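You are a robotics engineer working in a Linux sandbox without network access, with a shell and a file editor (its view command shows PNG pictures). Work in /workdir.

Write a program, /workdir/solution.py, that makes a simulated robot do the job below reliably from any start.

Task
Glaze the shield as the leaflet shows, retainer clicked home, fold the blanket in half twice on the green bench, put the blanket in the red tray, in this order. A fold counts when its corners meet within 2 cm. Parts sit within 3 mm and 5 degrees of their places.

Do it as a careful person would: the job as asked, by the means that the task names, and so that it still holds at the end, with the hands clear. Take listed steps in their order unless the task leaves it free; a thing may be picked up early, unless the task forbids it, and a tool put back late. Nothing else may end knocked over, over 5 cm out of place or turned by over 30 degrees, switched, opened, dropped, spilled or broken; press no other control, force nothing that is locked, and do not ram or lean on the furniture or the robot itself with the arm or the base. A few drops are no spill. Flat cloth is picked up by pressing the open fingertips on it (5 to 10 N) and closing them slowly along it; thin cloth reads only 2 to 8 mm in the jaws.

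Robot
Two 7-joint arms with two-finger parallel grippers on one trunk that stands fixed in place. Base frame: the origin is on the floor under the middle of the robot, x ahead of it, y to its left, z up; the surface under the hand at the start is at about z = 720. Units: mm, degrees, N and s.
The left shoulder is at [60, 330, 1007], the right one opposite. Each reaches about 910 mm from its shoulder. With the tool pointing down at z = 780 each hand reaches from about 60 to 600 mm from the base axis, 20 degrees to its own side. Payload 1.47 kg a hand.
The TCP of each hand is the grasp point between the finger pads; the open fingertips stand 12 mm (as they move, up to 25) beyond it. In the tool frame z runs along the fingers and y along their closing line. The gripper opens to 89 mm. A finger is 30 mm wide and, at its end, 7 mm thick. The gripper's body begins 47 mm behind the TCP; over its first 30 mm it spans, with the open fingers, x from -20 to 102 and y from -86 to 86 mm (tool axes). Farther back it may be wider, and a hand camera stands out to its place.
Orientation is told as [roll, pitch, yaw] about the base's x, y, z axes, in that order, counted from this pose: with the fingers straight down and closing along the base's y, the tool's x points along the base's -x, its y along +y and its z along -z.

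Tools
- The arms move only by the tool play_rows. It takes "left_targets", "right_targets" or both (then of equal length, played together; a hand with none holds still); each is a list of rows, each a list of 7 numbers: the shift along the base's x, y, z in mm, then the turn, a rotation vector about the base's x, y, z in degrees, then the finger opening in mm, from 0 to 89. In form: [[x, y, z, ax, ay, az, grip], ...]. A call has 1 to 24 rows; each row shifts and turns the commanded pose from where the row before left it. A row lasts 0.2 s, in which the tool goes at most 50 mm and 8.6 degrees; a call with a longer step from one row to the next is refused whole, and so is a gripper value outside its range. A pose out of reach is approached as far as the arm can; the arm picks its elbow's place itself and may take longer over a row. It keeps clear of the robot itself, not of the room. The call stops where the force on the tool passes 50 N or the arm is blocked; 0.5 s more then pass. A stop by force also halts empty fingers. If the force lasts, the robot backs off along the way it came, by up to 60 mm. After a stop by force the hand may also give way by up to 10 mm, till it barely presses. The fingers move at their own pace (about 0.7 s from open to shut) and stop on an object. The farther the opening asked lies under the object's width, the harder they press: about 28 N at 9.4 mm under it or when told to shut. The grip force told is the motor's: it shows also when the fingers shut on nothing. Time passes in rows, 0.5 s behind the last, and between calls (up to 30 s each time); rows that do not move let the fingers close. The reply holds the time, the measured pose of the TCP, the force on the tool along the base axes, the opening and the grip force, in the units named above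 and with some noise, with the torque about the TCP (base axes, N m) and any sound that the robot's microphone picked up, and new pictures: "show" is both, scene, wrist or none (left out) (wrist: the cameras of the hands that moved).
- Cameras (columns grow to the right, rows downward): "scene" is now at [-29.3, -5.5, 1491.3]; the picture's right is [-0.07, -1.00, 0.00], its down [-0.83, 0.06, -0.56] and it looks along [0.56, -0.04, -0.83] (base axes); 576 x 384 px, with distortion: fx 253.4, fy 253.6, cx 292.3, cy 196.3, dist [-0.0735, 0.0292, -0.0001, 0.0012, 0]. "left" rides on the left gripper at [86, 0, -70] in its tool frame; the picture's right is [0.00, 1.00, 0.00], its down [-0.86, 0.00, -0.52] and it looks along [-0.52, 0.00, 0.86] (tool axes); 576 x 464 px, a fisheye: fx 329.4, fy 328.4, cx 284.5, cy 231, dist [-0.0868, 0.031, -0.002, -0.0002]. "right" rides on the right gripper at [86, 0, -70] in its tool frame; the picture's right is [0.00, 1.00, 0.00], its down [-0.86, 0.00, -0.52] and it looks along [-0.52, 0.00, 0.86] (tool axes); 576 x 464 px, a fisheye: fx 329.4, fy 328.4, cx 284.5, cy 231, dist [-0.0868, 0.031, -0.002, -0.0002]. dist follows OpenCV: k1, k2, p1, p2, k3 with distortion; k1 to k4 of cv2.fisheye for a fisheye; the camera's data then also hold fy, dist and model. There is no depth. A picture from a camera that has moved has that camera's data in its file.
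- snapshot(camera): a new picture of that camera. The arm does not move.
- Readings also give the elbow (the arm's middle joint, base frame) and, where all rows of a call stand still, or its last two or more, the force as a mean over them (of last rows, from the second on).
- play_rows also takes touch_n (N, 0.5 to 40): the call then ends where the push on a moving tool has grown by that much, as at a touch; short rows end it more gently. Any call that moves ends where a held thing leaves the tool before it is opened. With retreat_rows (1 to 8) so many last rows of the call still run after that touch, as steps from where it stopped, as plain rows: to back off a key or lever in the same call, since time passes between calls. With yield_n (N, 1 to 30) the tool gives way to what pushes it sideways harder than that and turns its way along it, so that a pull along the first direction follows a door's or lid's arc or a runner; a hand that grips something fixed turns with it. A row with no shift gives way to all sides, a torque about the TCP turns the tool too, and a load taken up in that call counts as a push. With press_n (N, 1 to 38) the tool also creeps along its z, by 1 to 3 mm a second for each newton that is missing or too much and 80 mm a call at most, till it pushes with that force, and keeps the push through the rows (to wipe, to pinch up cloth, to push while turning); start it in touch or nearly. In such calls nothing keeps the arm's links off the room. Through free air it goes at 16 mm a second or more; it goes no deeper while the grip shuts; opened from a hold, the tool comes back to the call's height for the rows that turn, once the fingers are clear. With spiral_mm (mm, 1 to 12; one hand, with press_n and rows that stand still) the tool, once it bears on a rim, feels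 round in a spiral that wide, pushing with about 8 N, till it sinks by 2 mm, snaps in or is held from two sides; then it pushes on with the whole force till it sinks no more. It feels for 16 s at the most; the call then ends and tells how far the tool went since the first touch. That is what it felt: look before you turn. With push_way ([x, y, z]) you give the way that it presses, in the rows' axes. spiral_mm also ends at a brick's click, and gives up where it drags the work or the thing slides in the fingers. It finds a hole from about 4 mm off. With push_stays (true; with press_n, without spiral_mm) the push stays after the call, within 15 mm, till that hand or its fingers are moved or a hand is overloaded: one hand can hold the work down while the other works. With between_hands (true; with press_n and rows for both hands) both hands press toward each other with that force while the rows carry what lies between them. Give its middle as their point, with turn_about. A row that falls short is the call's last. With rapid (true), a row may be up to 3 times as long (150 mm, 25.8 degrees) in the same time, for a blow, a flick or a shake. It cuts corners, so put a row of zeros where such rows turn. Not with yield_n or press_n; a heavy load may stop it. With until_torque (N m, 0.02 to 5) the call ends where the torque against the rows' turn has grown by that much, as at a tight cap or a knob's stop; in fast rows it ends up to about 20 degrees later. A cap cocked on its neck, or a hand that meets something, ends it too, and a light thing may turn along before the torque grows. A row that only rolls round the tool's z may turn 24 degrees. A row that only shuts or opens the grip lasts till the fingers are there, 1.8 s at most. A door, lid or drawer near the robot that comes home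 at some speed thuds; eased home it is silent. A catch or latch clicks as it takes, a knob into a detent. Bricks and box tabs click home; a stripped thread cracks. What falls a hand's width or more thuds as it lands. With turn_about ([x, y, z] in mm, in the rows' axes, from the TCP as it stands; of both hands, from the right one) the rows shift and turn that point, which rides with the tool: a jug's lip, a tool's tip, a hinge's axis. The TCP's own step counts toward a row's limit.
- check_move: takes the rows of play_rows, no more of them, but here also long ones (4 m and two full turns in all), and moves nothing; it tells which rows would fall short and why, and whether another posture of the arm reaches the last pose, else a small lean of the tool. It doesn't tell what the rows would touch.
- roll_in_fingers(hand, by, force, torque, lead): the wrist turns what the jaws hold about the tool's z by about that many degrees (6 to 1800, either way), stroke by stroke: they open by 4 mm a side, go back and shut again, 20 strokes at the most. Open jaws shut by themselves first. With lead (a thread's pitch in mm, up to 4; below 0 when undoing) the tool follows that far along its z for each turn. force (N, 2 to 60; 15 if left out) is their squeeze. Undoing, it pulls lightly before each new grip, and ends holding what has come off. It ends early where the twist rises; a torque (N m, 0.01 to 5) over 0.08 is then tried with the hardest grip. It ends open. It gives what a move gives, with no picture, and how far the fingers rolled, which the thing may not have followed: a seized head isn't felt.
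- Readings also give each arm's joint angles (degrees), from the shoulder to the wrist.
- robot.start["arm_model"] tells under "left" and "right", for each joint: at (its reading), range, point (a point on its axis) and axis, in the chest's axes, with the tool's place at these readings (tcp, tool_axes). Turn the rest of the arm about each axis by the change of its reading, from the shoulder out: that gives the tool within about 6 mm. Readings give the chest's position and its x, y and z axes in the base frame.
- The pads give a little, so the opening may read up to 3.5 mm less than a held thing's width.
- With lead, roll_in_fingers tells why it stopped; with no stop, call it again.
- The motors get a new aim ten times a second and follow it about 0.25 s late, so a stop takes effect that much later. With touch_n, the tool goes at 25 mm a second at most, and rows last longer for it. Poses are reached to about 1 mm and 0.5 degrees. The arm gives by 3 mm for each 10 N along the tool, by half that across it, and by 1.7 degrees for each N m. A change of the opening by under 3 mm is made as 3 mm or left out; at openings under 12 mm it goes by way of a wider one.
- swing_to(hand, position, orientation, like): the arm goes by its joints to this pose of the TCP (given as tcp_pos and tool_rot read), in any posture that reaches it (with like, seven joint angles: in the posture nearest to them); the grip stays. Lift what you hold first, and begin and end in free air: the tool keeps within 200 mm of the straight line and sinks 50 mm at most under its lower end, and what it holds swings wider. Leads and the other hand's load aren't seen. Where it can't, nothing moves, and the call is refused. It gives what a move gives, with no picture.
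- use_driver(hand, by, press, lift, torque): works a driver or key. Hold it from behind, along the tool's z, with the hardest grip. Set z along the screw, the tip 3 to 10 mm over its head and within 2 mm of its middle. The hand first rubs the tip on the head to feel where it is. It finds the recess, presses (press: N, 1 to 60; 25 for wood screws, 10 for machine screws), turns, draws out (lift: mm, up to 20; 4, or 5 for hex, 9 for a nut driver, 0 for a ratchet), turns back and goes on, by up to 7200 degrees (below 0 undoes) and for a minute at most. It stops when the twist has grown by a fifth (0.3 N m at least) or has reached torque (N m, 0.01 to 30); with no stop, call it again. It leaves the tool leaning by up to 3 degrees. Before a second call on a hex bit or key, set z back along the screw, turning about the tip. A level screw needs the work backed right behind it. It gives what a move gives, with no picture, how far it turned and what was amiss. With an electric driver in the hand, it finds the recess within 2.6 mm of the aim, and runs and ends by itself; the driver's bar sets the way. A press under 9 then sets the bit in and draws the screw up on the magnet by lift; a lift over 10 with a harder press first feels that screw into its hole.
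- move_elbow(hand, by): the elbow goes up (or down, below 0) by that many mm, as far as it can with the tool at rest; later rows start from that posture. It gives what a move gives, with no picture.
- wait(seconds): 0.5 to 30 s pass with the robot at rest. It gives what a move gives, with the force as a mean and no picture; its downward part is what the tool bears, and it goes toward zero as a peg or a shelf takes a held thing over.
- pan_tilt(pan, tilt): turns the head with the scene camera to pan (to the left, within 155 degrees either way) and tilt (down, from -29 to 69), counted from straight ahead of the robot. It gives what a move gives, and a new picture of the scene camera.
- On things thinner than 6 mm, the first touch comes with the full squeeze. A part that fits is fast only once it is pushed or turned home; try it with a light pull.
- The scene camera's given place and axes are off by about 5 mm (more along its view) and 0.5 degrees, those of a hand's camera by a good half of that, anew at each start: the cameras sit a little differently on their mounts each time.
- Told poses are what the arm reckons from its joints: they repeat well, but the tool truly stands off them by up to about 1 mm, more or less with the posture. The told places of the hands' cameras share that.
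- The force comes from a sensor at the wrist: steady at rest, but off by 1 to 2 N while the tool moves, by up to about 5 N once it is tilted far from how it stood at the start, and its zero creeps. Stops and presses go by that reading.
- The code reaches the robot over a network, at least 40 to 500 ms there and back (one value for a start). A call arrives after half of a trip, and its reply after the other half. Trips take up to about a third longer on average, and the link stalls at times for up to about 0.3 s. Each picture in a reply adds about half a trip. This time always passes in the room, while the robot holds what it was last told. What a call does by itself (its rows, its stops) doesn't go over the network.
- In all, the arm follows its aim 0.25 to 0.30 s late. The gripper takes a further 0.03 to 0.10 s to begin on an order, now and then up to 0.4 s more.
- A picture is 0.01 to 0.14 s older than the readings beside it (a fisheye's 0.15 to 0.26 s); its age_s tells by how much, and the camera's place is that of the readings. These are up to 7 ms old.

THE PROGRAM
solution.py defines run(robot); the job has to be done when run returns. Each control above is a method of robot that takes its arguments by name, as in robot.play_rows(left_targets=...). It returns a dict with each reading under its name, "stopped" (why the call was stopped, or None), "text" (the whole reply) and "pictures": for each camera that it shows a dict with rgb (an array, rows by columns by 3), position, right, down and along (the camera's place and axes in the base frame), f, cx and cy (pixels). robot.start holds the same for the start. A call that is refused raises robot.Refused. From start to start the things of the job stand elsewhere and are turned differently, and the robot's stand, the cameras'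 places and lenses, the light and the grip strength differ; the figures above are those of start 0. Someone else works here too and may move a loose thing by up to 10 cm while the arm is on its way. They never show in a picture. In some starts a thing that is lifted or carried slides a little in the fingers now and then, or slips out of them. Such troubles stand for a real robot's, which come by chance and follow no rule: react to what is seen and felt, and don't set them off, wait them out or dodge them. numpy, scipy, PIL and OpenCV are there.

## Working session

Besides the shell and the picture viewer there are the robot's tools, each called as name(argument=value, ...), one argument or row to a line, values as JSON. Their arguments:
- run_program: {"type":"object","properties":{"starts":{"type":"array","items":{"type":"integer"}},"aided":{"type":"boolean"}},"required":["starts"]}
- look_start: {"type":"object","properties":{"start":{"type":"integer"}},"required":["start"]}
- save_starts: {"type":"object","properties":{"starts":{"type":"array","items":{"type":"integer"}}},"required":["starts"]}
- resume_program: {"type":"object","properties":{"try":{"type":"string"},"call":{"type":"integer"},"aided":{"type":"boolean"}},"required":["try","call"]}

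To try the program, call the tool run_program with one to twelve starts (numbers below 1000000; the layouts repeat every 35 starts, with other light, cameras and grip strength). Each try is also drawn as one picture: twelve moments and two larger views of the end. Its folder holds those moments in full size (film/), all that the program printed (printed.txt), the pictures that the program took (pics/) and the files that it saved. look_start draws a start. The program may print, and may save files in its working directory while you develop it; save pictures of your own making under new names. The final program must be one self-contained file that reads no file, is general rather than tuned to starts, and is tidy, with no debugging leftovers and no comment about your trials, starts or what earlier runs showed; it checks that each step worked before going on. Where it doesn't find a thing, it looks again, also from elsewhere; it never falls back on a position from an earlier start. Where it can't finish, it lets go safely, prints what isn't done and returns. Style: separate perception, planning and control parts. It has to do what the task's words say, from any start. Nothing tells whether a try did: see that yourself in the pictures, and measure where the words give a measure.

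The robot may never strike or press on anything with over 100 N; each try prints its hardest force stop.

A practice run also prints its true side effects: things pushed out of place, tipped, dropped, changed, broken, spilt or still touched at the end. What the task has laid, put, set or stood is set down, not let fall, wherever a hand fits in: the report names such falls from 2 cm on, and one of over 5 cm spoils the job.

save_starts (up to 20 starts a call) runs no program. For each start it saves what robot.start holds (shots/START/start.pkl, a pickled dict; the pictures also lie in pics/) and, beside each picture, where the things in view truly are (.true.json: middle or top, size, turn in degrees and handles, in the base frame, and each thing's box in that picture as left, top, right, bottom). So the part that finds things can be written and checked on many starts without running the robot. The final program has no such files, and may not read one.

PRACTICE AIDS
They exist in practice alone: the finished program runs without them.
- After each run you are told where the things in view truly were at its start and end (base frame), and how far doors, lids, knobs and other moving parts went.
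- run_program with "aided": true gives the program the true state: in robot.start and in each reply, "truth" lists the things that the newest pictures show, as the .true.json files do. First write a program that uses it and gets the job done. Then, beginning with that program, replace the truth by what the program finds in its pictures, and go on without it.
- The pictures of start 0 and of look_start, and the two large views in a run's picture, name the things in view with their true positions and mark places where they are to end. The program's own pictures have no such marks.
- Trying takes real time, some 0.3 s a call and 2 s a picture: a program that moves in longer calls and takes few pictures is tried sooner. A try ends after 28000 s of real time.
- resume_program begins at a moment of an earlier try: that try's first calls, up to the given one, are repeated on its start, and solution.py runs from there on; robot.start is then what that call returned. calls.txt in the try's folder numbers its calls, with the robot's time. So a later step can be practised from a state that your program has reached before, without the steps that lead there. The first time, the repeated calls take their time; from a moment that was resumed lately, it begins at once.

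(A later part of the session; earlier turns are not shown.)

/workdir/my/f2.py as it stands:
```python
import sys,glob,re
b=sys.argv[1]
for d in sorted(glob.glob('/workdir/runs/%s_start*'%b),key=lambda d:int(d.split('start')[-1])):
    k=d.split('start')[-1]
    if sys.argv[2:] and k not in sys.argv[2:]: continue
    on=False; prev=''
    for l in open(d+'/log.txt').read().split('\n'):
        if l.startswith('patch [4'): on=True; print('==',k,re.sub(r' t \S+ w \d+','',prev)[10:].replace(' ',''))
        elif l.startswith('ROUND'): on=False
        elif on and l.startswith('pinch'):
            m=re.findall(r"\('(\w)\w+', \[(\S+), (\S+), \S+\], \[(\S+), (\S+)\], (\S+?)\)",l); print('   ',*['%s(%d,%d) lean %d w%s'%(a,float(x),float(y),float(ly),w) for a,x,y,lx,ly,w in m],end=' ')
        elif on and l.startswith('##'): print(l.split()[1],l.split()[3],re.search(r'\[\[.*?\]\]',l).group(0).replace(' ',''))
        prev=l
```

```bash
cd /workdir; python3 my/cs.py 030 | cut -c1-200
```

```text
59 glazed 0)] 192.20 w 330 e0 e297 e393 
   #164 w1123 sq [387.8 396.8 389.9 393.5] [2.3 4.3 9. 7.3] z[1, 1, 2, 9] d11 
      #178 w1269 patch [400.5 202.5] 0.970 gaps [394, 6, 390, 7, 397, 387] z[2, 1, 4, 10] 
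      #197 w1505 patch [222.  208.5] 0.919 gaps [6, 27, 26, 40, 21, 46] z[1, 2, 3, 1] ROUND 0 True False e0 e0 e332 FINISHED 2365
60 glazed 0)] 179.60 w 331 e0 e393 
   #145 w1040 sq [384.7 395.4 394.2 393.6] [2.8 2.1 9.3 8.7] z[2, 3, 1, 4] d9 
      #159 w1157 patch [402.  203.9] 0.967 gaps [6, 394, 7, 391, 396, 389] z[1, 6, 3, 1] 
      #178 w1400 patch [248.5 228. ] 0.814 gaps [31, 53, 40, 70, 30, 94] z[1, 1, 4, 1] ROUND 0 True False e0 e0 e0 FINISHED 2437
61 glazed 0)] 190.30 w 339 e0 e0 e300 e0 e0 e398 FINISHED 2380
62 glazed 0)] 268.10 w 461 e0 e0 e0 e343 e0 e0 e0 FINISHED 2371
63 glazed 0)] 192.80 w 334 e0 e0 e396 
   #178 w1216 sq [394.5 397.2 402. 395.1] [ 1.9 4.7 13.9 5.9] z[1, 1, 5, 1] d9 
   #191 w1364 sq [395.7 397.3 332.5 329.1] [4.9 4.1 1.1 2.7] z[1, 1, 11, 4] d27 
   #212 w1514 sq [390. 398.4 397.5 396.8] [3.8 2. 2.8 5.7] z[3, 1, 4, 1] d3 
      #226 w1625 patch [406.6 206.8] 0.962 gaps [390, 9, 395, 6, 397, 388] z[4, 3, 2, 1] 
      #244 w1902 patch [217.5 214.5] 0.925 gaps [21, 16, 6, 36, 36, 18] z[1, 7, 3, 1] ROUND 0 True False FINISHED 2391
64 glazed 0)] 329.60 w 557 e0 e0 e0 e0 FINISHED 2545
65 glazed 0)] 357.50 w 603 e0 e406 clear ['left'] e0 e0 e364 FINISHED 2464
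66 glazed 0)] 269.90 w 498 e0 e267 e0 e390 clear ['right'] e396 
   #267 w2161 sq [394.6 392.2 395.9 391.2] [ 5.4 5. 6.4 17.6] z[5, 1, 1, 1] d34 
   #281 w2319 sq [397.2 394.7 342.7 344. ] [ 6. 19.3 1.9 0.5] z[1, 19, 3, 3] d23 FINISHED 2322
67 glazed 0)] 251.20 w 461 e0 e0 e390 
   #205 w1340 sq [388.5 397.1 392.9 393.6] [ 3.2 2.6 11.6 3.9] z[3, 1, 1, 4] d13 
      #220 w1450 patch [399.  202.5] 0.973 gaps [392, 7, 392, 5, 397, 387] z[1, 1, 3, 5] 
      #239 w1688 patch [216.  211.5] 0.935 gaps [26, 20, 26, 19, 7, 43] z[1, 2, 1, 1] ROUND 0 True False FINISHED 2407
68 glazed 0)] 183.40 w 314 e0 e348 e0 e391 
   #209 w1551 sq [390.2 396.9 394.8 394.6] [ 2.5 5. 11.6 6.2] z[2, 1, 3, 1] d-1 
      #223 w1663 patch [402.3 205.2] 0.969 gaps [394, 5, 393, 5, 394, 393] z[1, 1, 7, 2] 
      #241 w1901 patch [207. 207.] 0.962 gaps [2, 3, 14, 11, 5, 13] z[3, 5, 9, 1] ROUND 0 True True ledge 6.50 
      #267 w2170 patch [205.7 202.7] 0.969 gaps [1, 7, 8, 5, 8, 6] z[7, 8, 16, 5] FINISHED 2175
69 glazed 0)] 246.00 w 461 e0 e344 e395 
   #195 w1222 sq [388.3 400.8 400.7 398.2] [ 2.1 3.5 30.2 5.8] z[2, 3, 3, 2] d54 
   #208 w1363 sq [398.1 398.5 347.2 347. ] [26.4 4.3 0.9 3.1] z[1, 4, 8, 23] d36 
   #239 w1557 sq [394.9 398.5 398.4 395.1] [13.2 2.7 3.4 4.2] z[1, 1, 3, 19] d17 
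   #252 w1643 sq [398.9 396.6 340.8 347.6] [4.7 4.2 0.6 1.1] z[2, 3, 3, 19] d12 
   #281 w1819 sq [385.7 403.7 399.2 399.7] [ 1.9 2.4 18.4 4.9] z[2, 3, 2, 1] d29 
   #294 w1979 sq [398.7 400.5 348.2 344.5] [16.9 3.1 6.5 3.6] z[1, 4, 7, 13] d39 
   #325 w2193 sq [394.6 397.3 399.8 395.9] [11.6 2.6 2.7 3.4] z[1, 1, 4, 18] d17 
      #339 w2334 patch [408.1 207.2] 0.965 gaps [6, 396, 17, 385, 398, 383] z[2, 1, 1, 24] 
      #357 w2687 patch [221.7 214.3] 0.915 gaps [41, 25, 24, 7, 22, 39] z[1, 1, 1, 24] ROUND 0 True False FINISHED 2708
70 glazed 0)] 196.30 w 344 e0 e0 e406 clear ['left'] 
   #195 w1552 sq [391.3 392.6 395.7 394.3] [ 3. 6.6 10.3 7.9] z[1, 2, 1, 1] d7 
      #209 w1649 patch [401.1 206.2] 0.960 gaps [6, 391, 7, 391, 396, 386] z[6, 7, 4, 2] 
      #227 w1938 patch [235.8 211.9] 0.888 gaps [21, 38, 8, 33, 25, 44] z[1, 1, 7, 5] ROUND 0 True False FINISHED 2433
```

```bash
cd /workdir && python3 my/f2.py 030 | cut -c1-200
```

```text
== 59 call178[[317,-234,722],[318,160,721],[312,163,724],[314,-227,730]][394,6,390,7,397,387][400.5202.5]0.97
    l(492,-31) lean 0 w5.7 r(336,-31) lean 0 w2.4 gripped 185 [[319,-216,722],[314,147,721],[307,147,724],[316,-209,730]]
    l(492,-31) lean 0 w5.1 r(336,-31) lean 0 w3.9 gripped 189 [[324,-204,722],[320,139,721],[309,134,724],[318,-193,730]]
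lifted 190 [[426,150,734],[427,165,734],[404,173,755],[412,130,758]]
placed 192 [[420,54,721],[422,60,722],[401,43,723],[404,17,721]]
survey 197 [[420,54,721],[422,60,722],[401,43,723],[404,17,721]]
== 60 call159[[373,-234,721],[367,-232,726],[368,162,723],[374,157,721]][6,394,7,391,396,389][402.203.9]0.97
    l(551,-29) lean 0 w1.7 r(394,-29) lean 0 w2.7 gripped 166 [[372,-213,721],[365,-210,726],[380,142,723],[386,138,721]]
    l(551,-29) lean 0 w2.3 r(394,-29) lean 0 w4.0 gripped 170 [[345,-189,721],[339,-183,727],[381,133,723],[386,129,721]]
lifted 171 [[439,167,753],[443,139,768],[463,161,757],[496,161,727]]
placed 173 [[435,41,721],[426,10,721],[465,47,724],[498,71,721]]
survey 178 [[435,41,721],[426,11,721],[465,48,724],[498,72,721]]
== 63 call226[[365,-232,724],[363,158,723],[369,165,722],[371,-230,721]][390,9,395,6,397,388][406.6206.8]0.96
    l(549,-29) lean 0 w4.1 r(390,-30) lean 0 w7.1 gripped 233 [[366,-213,724],[361,146,723],[367,152,722],[372,-212,721]]
    l(549,-29) lean 0 w4.8 r(390,-30) lean 0 w4.1 gripped 237 [[368,-196,724],[367,134,723],[374,141,723],[374,-199,721]]
lifted 238 [[457,146,754],[456,172,755],[470,169,736],[474,164,735]]
placed 240 [[452,23,721],[456,44,727],[466,57,723],[472,54,721]]
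survey 244 [[452,23,721],[456,44,727],[466,57,723],[472,54,721]]
== 68 call223[[418,-81,721],[421,313,721],[416,313,727],[413,-80,722]][394,5,393,5,394,393][402.3205.2]0.97
    l(594,119) lean 0 w4.1 r(436,121) lean 0 w4.8 gripped 229 [[417,-61,721],[420,299,721],[415,299,726],[413,-60,722]]
    l(594,119) lean 0 w4.1 r(436,121) lean 0 w4.8 gripped 233 [[418,-44,721],[418,282,721],[412,282,726],[413,-43,722]]
lifted 234 [[478,270,748],[478,278,750],[472,288,755],[477,269,749]]
placed 236 [[474,155,723],[473,158,725],[470,161,729],[468,146,721]]
survey 241 [[474,156,723],[473,158,725],[470,160,729],[468,146,721]]
== 69 call339[[310,-233,722],[316,-231,721],[316,165,721],[328,152,744]][6,396,17,385,398,383][408.1207.2]0.96
    l(490,-26) lean 0 w7.3 r(330,-24) lean 0 w2.4 gripped 346 [[305,-208,722],[314,-209,723],[308,146,721],[318,129,744]]
    l(490,-26) lean 0 w5.9 r(330,-24) lean 0 w4.1 gripped 350 [[305,-187,721],[318,-197,723],[310,136,721],[316,113,742]]
lifted 351 [[406,161,752],[427,161,733],[407,164,752],[408,184,781]]
placed 353 [[399,24,721],[422,58,721],[400,46,721],[405,21,744]]
survey 357 [[399,24,721],[423,58,721],[400,46,721],[406,22,744]]
== 70 call209[[317,-234,726],[313,-229,727],[317,162,724],[322,157,722]][6,391,7,391,396,386][401.1206.2]0.96
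    l(494,-33) lean 0 w6.3 r(335,-30) lean 0 w4.5 gripped 216 [[296,-207,726],[292,-202,728],[329,150,724],[333,146,722]]
    l(494,-33) lean 0 w3.8 r(335,-30) lean 0 w5.2 gripped 220 [[300,-197,726],[297,-191,728],[330,136,723],[335,132,721]]
lifted 221 [[400,173,747],[393,168,759],[421,181,756],[432,181,754]]
placed 223 [[396,48,721],[388,28,721],[421,48,727],[429,46,725]]
survey 227 [[396,49,721],[388,29,721],[421,48,727],[429,47,725]]
```

```bash
cd /workdir; ls; wc -l src/*; cat mk.sh
```

```text
mk.sh
my
pics
runs
shots
solution.py
src
src_bak_028
start0
    112 src/a_head.py
    102 src/b_cam.py
    122 src/c_ctl.py
    193 src/d_outline.py
     46 src/dev.py
    169 src/e_parts.py
     51 src/f_reach.py
    163 src/g_clplan.py
    125 src/g_glplan.py
    130 src/h_hands.py
    312 src/i_glaze.py
    456 src/j_fold.py
     35 src/k_main.py
      0 src/old
     23 src/x_10.py
     89 src/x_11.py
     20 src/x_12.py
     41 src/x_13.py
     30 src/x_16.py
     13 src/x_17.py
      8 src/x_18.py
     13 src/x_20.py
      7 src/x_21.py
     12 src/x_22.py
     11 src/x_23.py
     44 src/x_a.py
     10 src/x_gl.py
      5 src/x_t.py
   2342 total
#!/bin/bash
# mk.sh experiment : builds a development solution
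cd /workdir/src; cat a_head.py b_cam.py e_parts.py d_outline.py f_reach.py g_glplan.py g_clplan.py h_hands.py i_glaze.py j_fold.py k_main.py dev.py x_a.py $1.py > ../solution.py
cd ..; python3 -c "import ast;ast.parse(open('solution.py').read())"wc: src/old: Is a directory
```

```bash
cd /workdir; cat src/j_fold.py
```

```text
class Folder:
    """Spreads the blanket, folds it twice and lays it in the tray."""

    UNTWIST = 1
    BACK = 0
    INSET = 27
    DELTA = 7

    def __init__(self, hands):
        self.hands, self.layout = hands, None
        self.random = np.random.default_rng(0)

    def spy(self, *a):
        pass

    def holding(self, *hands):
        return all(0.9 < self.hands.width(hand) < 25 and self.hands.grip[hand] < 1 for hand in hands or HANDS)

    def overview(self, place, hand=None, height=455.0):
        """A picture from high above the bench, by the camera of the nearer hand if none is named."""
        if hand is None:
            hand = "left" if place[1] > 0 else "right"
            if self.layout is not None:
                self.park(OTHER[hand])
        place = at(np.add(place, (86, 0)), BENCH_Z + height)
        yaw = SIDE[hand] * max(0, SIDE[hand] * bearing(hand, place) + 20)
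        return self.hands.travel(hand, reaching(hand, place, yaw), grip=PINCH_OPENING, look=True)

    def find_layout(self):
        for place in ((290, 0), (240, -200), (240, 150)):
            self.layout = find_layout(self.overview(place))
            if self.layout is not None:
                self.layout = find_layout(self.overview(self.layout.place(10))) or self.layout
                self.locate_tray()
                note("layout", self.layout)
                return
        raise Trouble("the bench's edge and the tray were not found")

    def park(self, hand):
        pose = Pose(at(self.layout.place(110, 340 * SIDE[hand]), BENCH_Z + 230), 90 * SIDE[hand])
        if np.linalg.norm(self.hands.pose(hand).p - pose.p) > 10:
            self.hands.travel(hand, pose, grip=PINCH_OPENING)

    def survey(self, depth=40.0, height=455.0):
        for aside in (0, -200, 200):
            view = self.overview(self.layout.place(depth, aside), height=height)
            outline = Outline(view, Grid(self.layout.place(230, aside), (290, 380), 1.5), self.layout)
            if outline.found:
                self.spy("survey", outline)
                return outline
        raise Trouble("the blanket was not found")

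    def look_at(self, hand, place, yaw, height=150.0, half=110.0):
        view = self.hands.look_from(hand, looking_at(hand, at(place, BENCH_Z), height, yaw, slant=0.25),
                                    grip=PINCH_OPENING)
        return Outline(view, Grid(place, half, half / 110), self.layout)

    def together(self, *steps, **options):
        """Takes both hands through these pairs of poses; tells whether both still hold the blanket."""
        stopped = self.hands.follow({hand: [step[hand] for step in steps] for hand in HANDS}, **options)
        note("together", stopped and stopped[:70], [self.hands.width(h) for h in HANDS])
        return self.holding()

    def approach(self, poses, grip):
        """Brings the empty hands to these poses over the blanket, the higher one last."""
        for hand in sorted(poses, key=lambda hand: self.hands.pose(hand).p[2], reverse=True):
            self.hands.travel(hand, poses[hand], grip=grip)

    def pinch(self, hand, grip, yaw, tries=3):
        """Looks at a place on the rim and pinches it up; tells whether that worked."""
        for attempt in range(tries):
            grip = self.look_at(hand, grip.xy + 8 * grip.inward, yaw).grip_near(grip)
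            if grip is None:
                break
            yaw += wrap(heading(grip.inward) + 90 - yaw, 180)
            if self.close_on({hand: pinch_pose(hand, grip, yaw, 4 * attempt)}):
                return True
        return False

    def close_on(self, poses, lift=28):
        """Lowers the open hands on the cloth and pinches it up; tells whether all of them hold it."""
        hands = self.hands
        if any(finger_room(pose, self.layout) < 3 for pose in poses.values()):
            note("no room")
            return False
        hands.follow({hand: [pose.shifted(dz=70), pose.shifted(dz=16)] for hand, pose in poses.items()},
                     grips=dict.fromkeys(poses, PINCH_OPENING), step=35)
        if all(np.linalg.norm(hands.pose(hand).p - pose.shifted(dz=16).p) < 12 for hand, pose in poses.items()):
            self.gather(poses, PINCH_OPENING, lift)
        missed = [hand for hand in poses if not self.holding(hand) or hands.width(hand) < 1.4]
        if missed:
            self.let_go(*missed)
        return not missed

    def gather(self, poses, opening, lift, press=7):
        """Presses the open fingertips on the cloth and closes them slowly along it."""
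        hands = self.hands
        hands.follow({hand: [pose.shifted(dz=-8)] for hand, pose in poses.items()}, step=5, touch_n=3)
        widths = [opening] * 4 * (len(poses) - 1) + [*np.linspace(opening, 0, 4)[1:]]
        leaning = any(np.linalg.norm(pose.lean) > 5 for pose in poses.values())
        hands.play({hand: [[0] * 6 + [width] for width in widths] for hand in poses}, press_n=press,
                   **({"push_way": [0, 0, -1]} if leaning else {}))
        hands.follow({hand: [hands.pose(hand).shifted(dz=lift)] for hand in poses}, step=15)
        note("pinch", [(hand, pose.p.round().tolist(), pose.lean.round().tolist(), hands.width(hand)) for hand, pose in poses.items()])

    def let_go(self, *hands, opening=PINCH_OPENING):
        self.hands.set_grip(dict.fromkeys(hands, opening), rate=opening / 2 + 1, rest=0)
        ways = {}
        for hand in hands:
            pose = self.hands.pose(hand)
            back = pose.shifted(*(-45 * pose.axes[:, 2]))
            tips = self.hands.tips(hand) + back.p - pose.p
            ways[hand] = [back, reaching(hand, at(tips, max(tips[2], BENCH_Z + 130)), pose.yaw,
                                         pose.lean * (len(hands) > 1))]
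        self.hands.follow(ways)

    def free_hands(self):
        """Opens the hands that are shut on nothing; returns those that hold the blanket."""
        for hand in HANDS:
            if not self.holding(hand) and self.hands.grip[hand] < 1:
                self.let_go(hand)
        return [hand for hand in HANDS if self.holding(hand)]

    def take_tip(self, dice):
        choice = choose_tip(self.survey(10), self.layout, dice)
        if choice is not None:
            hand, grip = choice
            self.park(OTHER[hand])
            self.pinch(hand, grip, closing_yaw(hand, grip, HANG_YAWS[hand]))

    def draw_out(self, holder):
        """Lifts the blanket by one hand and draws it out on the bench; returns the end that trails."""
        hands, free, side = self.hands, OTHER[holder], SIDE[holder]
        self.park(free)
        way = [(self.layout.place(200, -90 * side), 230), (self.layout.place(190, -140 * side), 420),
               (self.layout.place(190, 190 * side), 140)]
        hands.go(holder, *(reaching(holder, at(place, BENCH_Z + height), 90 * side) for place, height in way))
        if not self.holding(holder):
            return None
        outline = self.look_at(free, self.layout.place(190, -90 * side), -90 * side, 240, 200)
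        return choose_far_tip(free, outline, self.layout, hands.tips(holder))

    def hang(self, height, yaws, lean, reach):
        """Lifts the blanket clear of the bench and draws it taut; returns the hands' distance, or None."""
        hands, goal = self.hands, self.layout.place(130)
        tips = {hand: hands.tips(hand) for hand in HANDS}
        line, centre = (tips["left"] - tips["right"])[:2], (tips["left"] + tips["right"])[:2] / 2
        span, start = max(np.linalg.norm(line) - 8, 170), {hand: hands.pose(hand).yaw for hand in HANDS}
        steps = [pair_poses(centre + share * (goal - centre), rise * height, span,
                            {hand: start[hand] + share * (yaws[hand] - start[hand]) for hand in HANDS},
                            lean * (1 + share) / 2, heading(line) + share * wrap(90 - heading(line)))
                 for share, rise in ((0.15, 0.4), (0.55, 0.75), (1.0, 1.0))]
        if not (self.together(*steps) and self.together(pair_poses(goal, height, min(span + reach, 440), yaws, lean),
                                                         step=5, touch_n=3)):
            return None
        span = np.linalg.norm(hands.tips("left") - hands.tips("right"))
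        note("stretched", span)
        return span - 8

    def sway(self, span, yaws, *way, **options):
        """Takes the hanging blanket along a way given as depth on the bench, height and inward lean."""
        return self.together(*(pair_poses(self.layout.place(depth), height, span, yaws, lean)
                               for depth, height, lean in way), **options)

    def spread(self):
        """Goes from corner to corner of the blanket till a whole edge trails; returns that end."""
        hands, draped = self.hands, False
        for turn in range(24):
            self.spy("turn")
            holders = self.free_hands()
            if not holders:
                self.take_tip(lambda: self.random.uniform(0, 8 * turn))
                draped = False
                continue
            holder, free, grip = holders[0], OTHER[holders[0]], None
            if draped:
                view = self.overview(self.layout.place(20, 60 * SIDE[free]), free, 370)
                outline = Outline(view, Grid(self.layout.place(200), (250, 300), 1.25), self.layout)
                end = outline.end(180)
                grip = choose_neighbour(free, outline, self.layout, hands.tips(holder))
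                self.spy("survey", outline, [] if grip is None else [grip])
                note("end", width_of(end))
                if is_whole(end):
                    self.let_go(holder)
                    return end
            yaws = {**HANG_YAWS, holder: HANG_YAWS[holder] * (1 if grip is None or not self.UNTWIST else 3)}
            keeper, grip = (holder, self.draw_out(holder)) if grip is None else (free, grip)
            draped = False
            if grip is not None and self.pinch(free, grip, closing_yaw(free, grip, HANG_YAWS[free])):
                span = self.hang(390, yaws, 30, 130)
                draped = span and self.sway(span, yaws, (-55, 390, 30), (-55, 240, 30), (60, 180, 30), (345, 120, 25),
                                            (375, 30, 12))
                if draped:
                    self.let_go(OTHER[keeper])
        raise Trouble("the blanket could not be spread")

    def take_sides(self, grips):
        """Pinches up a ridge on both side edges at once."""
        for _ in range(2):
            poses = {hand: pinch_pose(hand, grips[hand], closing_yaw(hand, grips[hand], HANG_YAWS[hand]))
                     for hand in HANDS if not self.holding(hand)}
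            self.approach({hand: pose.shifted(dz=110) for hand, pose in poses.items()}, PINCH_OPENING)
            if self.close_on(poses):
                return True
        return False

    def touch(self, hand, pose, opening):
        """Sets the fingertips down on the blanket."""
        self.hands.travel(hand, pose.shifted(dz=90), grip=opening)
        self.hands.go(hand, pose.shifted(dz=16))
        self.hands.go(hand, pose.shifted(dz=-10), step=5, touch_n=3)

    def sweep(self, end):
        """Strokes out the corners of an end that lie turned in, while the other hand holds the blanket down."""
        hands = self.hands
        for hand in needs_sweep(end):
            path, holder = sweep_path(hand, end), OTHER[hand]
            spot = end.corners[hand] + 200 * end.sides[hand] + 250 * inward_of(end, hand)
            self.park(hand)
            self.touch(holder, reaching(holder, at(spot, BENCH_Z + 4), 270 * SIDE[holder]), 0.0)
            hands.rest(holder, press_n=7, push_stays=True)
            hands.travel(hand, path[0].shifted(dz=30), grip=0.0)
            hands.go(hand, *path, step=22, rest=5)
            hands.follow({each: [hands.pose(each).shifted(dz=110)] for each in HANDS})
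            self.spy("swept")
        return bool(needs_sweep(end))

    def pull(self, place, shift, twist=0.0):
        """Slides the blanket along under the fingertips of the nearer hand; to turn it, they are spread."""
        hands, hand = self.hands, "left" if place[1] > 0 else "right"
        opening = 70.0 * bool(twist)
        goal = reaching(hand, at(place + shift, BENCH_Z + 4), 180 * SIDE[hand] - twist / 2, opening=opening)
        self.park(OTHER[hand])
        self.touch(hand, goal.shifted(*-shift), opening)
        pose = hands.pose(hand).shifted(*shift)
        hands.go(hand, Pose(pose.p, pose.yaw + twist, pose.lean), step=14, twist=6, press_n=5)
        hands.go(hand, hands.pose(hand).shifted(dz=90))

    def lay_open(self, end):
        """Hangs the blanket up by its near end and lays it down towards the robot, the hem over the bench's edge."""
        span = self.take_sides(side_grips(end, HEM)) and self.hang(350, HANG_YAWS, 6, 40)
        if not (span and self.sway(span, HANG_YAWS, (300, 350, 6), (345, 330, 6), (150, 170, 6), (-12, 52, 0),
                                   (-12, 10, 0))):
            return
        self.let_go(*HANDS)
        far = self.survey().end(0)
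        self.sweep(far)
        depth = 315 if far is None else np.mean([corner[0] for corner in far.corners.values()]) - self.layout.front
        note("far depth", depth, far and far.cuts)
        self.pull(self.layout.place(225), np.array([np.clip(BLANKET + 27 - depth, 70, 135), 0.0]))

    def turn_over(self, end):
        """Hangs the blanket up by its near end and draws it over the bench's edge, the other side up."""
        span = self.take_sides(side_grips(end, HEM)) and self.hang(350, HANG_YAWS, 6, 40)
        if span and self.sway(span, HANG_YAWS, (-55, 350, 6), (-55, 220, 6), (60, 160, 6), (310, 100, 6), (345, 15, 0)):
            self.let_go(*HANDS)

    def clear_sides(self, end):
        """Draws the blanket away from what keeps the hands off its sides; returns its near end then, or None."""
        for _ in range(3):
            if not is_whole(end):
                break
            blocked = hindered(side_grips(end, HEM), self.layout)
            if not blocked:
                return end
            corner = end.corners[blocked[0]]
            spot = corner + 70 * inward_of(end, blocked[0]) + 40 * end.sides[blocked[0]]
            if self.layout.room(spot) < 30:
                break
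            note("clear", blocked)
            self.pull(spot, self.layout.place(40, SIDE[blocked[0]] * BLANKET / 2) - corner)
            end = self.survey().end(180)
        return None

    def flatten(self):
        """Lays the blanket out with all four corners showing; returns the middles of its sides."""
        end, laid = None, False
        for _ in range(12):
            self.spy("turn")
            if end is None:
                end, laid = self.spread(), False
            end = self.clear_sides(end)
            if end is None:
                continue
            (self.turn_over if laid else self.lay_open)(end)
            end, laid = None, not laid
            if not self.free_hands():
                outline = self.survey()
                if laid and self.sweep(outline.end(180)):
                    outline = self.survey()
                grips, end = middle_grips(outline), outline.end(180)
                if grips is not None and not hindered(grips, self.layout):
                    return grips
        raise Trouble("the blanket could not be laid flat")

    def first_fold(self, grips):
        """Lifts the blanket by the middles of its sides and draws both halves over the bench's edge."""
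        span = self.take_sides(grips) and self.hang(225, HANG_YAWS, 4, 40)
        if not (span and self.sway(span, HANG_YAWS, (-55, 225, 4), (-55, 140, 4), (40, 100, 4), (190, 50, 0),
                                   (205, 10, 0))):
            return False
        self.spy("placed")
        self.let_go(*HANDS)
        return True

    def take_both_plies(self, poses):
        """Pinches up a ridge, then takes it anew at its foot, which gets the lower ply deep into the jaws too."""
        hands = self.hands
        if not self.close_on(poses, lift=12):
            return False
        self.spy("gripped")
        for opening in (44, 26):
            hands.set_grip(dict.fromkeys(HANDS, opening), rate=20, rest=0)
            self.gather(poses, opening, 12, press=10)
            self.spy("gripped")
            if self.holding() and hands.width("right") < 8.5:
                return True
        return False

    def smooth_out(self, poses):
        """Undoes a pinch by opening the fingers while they press on the cloth."""
        held = [hand for hand in poses if self.holding(hand)]
        if held:
            self.hands.follow({hand: [poses[hand].shifted(dz=-8)] for hand in held}, step=5, touch_n=3)
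            self.hands.play({hand: [[0] * 6 + [width] for width in (0, 0, 15, 30, PINCH_OPENING)] for hand in held},
                            press_n=7)
            self.let_go(*held)
            self.spy("smoothed")

    def second_fold(self, strip):
        """Lifts the strip by the middles of its long edges and lays both halves down sideways."""
        hands, layout = self.hands, self.layout
        angle = wrap(heading(strip.axis) - 90, 180)
        self.park("right")
        for inset in self.INSET + np.array([0, 6, -5]):
            span = strip.size[1] - 20 - inset
            centre = strip.centre + (inset - 20) / 2 * towards(angle) + self.DELTA * towards(angle + 90)
            poses = tandem_poses(centre, 0, span, angle, PINCH_OPENING)
            hands.travel("left", poses["left"].shifted(dz=110), grip=PINCH_OPENING)
            hands.travel("right", poses["right"].shifted(-40, 0, 110), grip=PINCH_OPENING)
            if self.take_both_plies(poses):
                break
            self.smooth_out(poses)
        else:
            return False
        depth, start = min(225, 572 - layout.front), min(190, 270 - layout.middle)
        if not self.together(tandem_poses(centre, 100, span, angle),
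                             tandem_poses(layout.place(depth, start), 197, span), step=35):
            return False
        self.spy("lifted")
        way = ((12, 170, 0), (80, 147, 0), (150, 102, 0), (235, 48, 0.3), (268, 24, 0.7), (270, 13, 1))
        if not self.together(*(tandem_poses(layout.place(depth, start - ahead), height, span, back=back * self.BACK)
                               for ahead, height, back in way), step=30):
            return False
        self.spy("placed")
        self.let_go(*HANDS, opening=20)
        return True

    def locate_tray(self):
        pose = looking_at("right", at(self.layout.tray.centre, BENCH_Z), 380, -90, slant=0.2)
        self.park("left")
        grid, red = find_tray(self.hands.travel("right", pose, grip=PINCH_OPENING, look=True), TRAY_RIM_Z)
        if red is not None and np.abs(enclose(grid, red).size - 2 * TRAY_HALF).max() < 25:
            self.layout = self.layout._replace(tray=enclose(grid, red))

    def feel_front(self, y):
        """Finds the bench's front edge by touch."""
        hands, place = self.hands, np.array([self.layout.front, y])
        hands.travel("right", ledge_pose(place + (-14, 0), 90, WIDE), grip=WIDE)
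        hands.go("right", ledge_pose(place + (-14, 0), -10, WIDE), step=20)
        if hands.go("right", ledge_pose(place + (16, 0), -10, WIDE), step=6, touch_n=2):
            front = hands.tips("right")[0] - WIDE / 2 * np.cos(np.radians(LEDGE_LEAN))
            note("face", front, self.layout.front)
            self.layout = self.layout._replace(front=front)
        hands.go("right", ledge_pose(place + (-8, 0), -10, WIDE), ledge_pose(place + (-8, 0), 130, WIDE), step=25)

    def take_ledge(self, y):
        """Grips all plies of the crease that stands out over the bench's front; tells whether that worked."""
        hands, place = self.hands, np.array([self.layout.front - 3, y])
        hands.travel("right", ledge_pose(place + (-38, 0), 90, WIDE), grip=WIDE)
        hands.go("right", *(ledge_pose(place + (depth, 0), height, WIDE)
                            for depth, height in ((-38, 4), (-22, -16), (-6, -28), (0, -26), (0, 3))), step=15, rest=1)
        hands.shut_along("right", {width: ledge_pose(place, 3, width) for width in (WIDE, 65, 50, 40, 30, 22, 14, 7)})
        note("ledge", hands.width("right"), np.round(hands.reply["right_joint angles"]))
        self.spy("gripped")
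        if self.holding("right") and hands.width("right") > 4:
            hands.go("right", *lifting_path(place), step=25)
            return self.holding("right")
        self.let_go("right")
        return False

    def stow(self, packet):
        """Turns the folded blanket's crease out over the bench's edge, takes it there and lays it in the tray."""
        hands = self.hands
        self.locate_tray()
        y = max(-40, self.layout.right + 115)
        self.feel_front(y)
        goal, twist = np.array([self.layout.front - OVERHANG + packet.size.mean() / 2, y]), -90
        for _ in range(3):
            self.pull(packet.centre, goal - packet.centre, twist - wrap(heading(packet.axis), 90))
            self.park("left")
            outline = self.look_at("right", goal, -90, 230, 170)
            self.spy("survey", outline)
            if not outline.found:
                return False
            packet, twist = outline.patch, 0
            note("at ledge", packet.centre - goal, wrap(heading(packet.axis), 90))
            if abs(packet.centre[0] - goal[0]) < 11 and abs(wrap(heading(packet.axis), 90)) < 8:
                break
        if not self.take_ledge(packet.centre[1]):
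            return False
        path = towing_path(self.layout.tray)
        hands.go("right", *path[:3], step=25, rest=3)
        self.spy("lifted")
        hands.go("right", *path[3:], step=22)
        self.spy("placed")
        self.let_go("right", opening=34)
        return True

    def stowed(self):
        """The outline of what lies in and around the tray."""
        self.locate_tray()
        view = self.hands.view("right")
        return Outline(view, Grid(self.layout.tray.centre, 240, 1.25), self.layout, BENCH_Z + 8)

    def fetch_back(self, outline):
        """Takes a blanket that lies badly in the tray out again."""
        hands, tray = self.hands, self.layout.tray
        spot = tray.centre + np.clip(outline.centre - tray.centre, -60, 60)
        pose = reaching("right", at(spot, BENCH_Z + 8), -90, opening=PINCH_OPENING)
        hands.travel("right", pose.shifted(dz=110), grip=PINCH_OPENING)
        hands.go("right", pose.shifted(dz=35))
        self.gather({"right": pose}, PINCH_OPENING, 28)
        hands.go("right", reaching("right", at(spot, BENCH_Z + 380), -90))

    def fold_and_stow(self):
        for attempt in range(6):
            slack = 7 + 1.5 * attempt
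            if not self.free_hands():
                self.find_layout()
            strip = self.first_fold(self.flatten()) and folded_patch(self.survey(30, 380), BLANKET, slack)
            packet = strip and self.second_fold(strip) and folded_patch(self.survey(60, 380), BLANKET / 2, slack)
            note("ROUND", attempt, bool(strip), bool(packet))
            if packet and self.stow(packet):
                outline = self.stowed()
                self.spy("survey", outline)
                if not outline.found:
                    continue
                inside = max(self.layout.outside_tray(point) for point in outline.rim) < 0
                if inside and folded_patch(outline, BLANKET / 2, slack + 5):
                    return
                if self.layout.outside_tray(outline.centre) < 0:
                    self.fetch_back(outline)
        raise Trouble("the blanket is not folded neatly in the tray")
```

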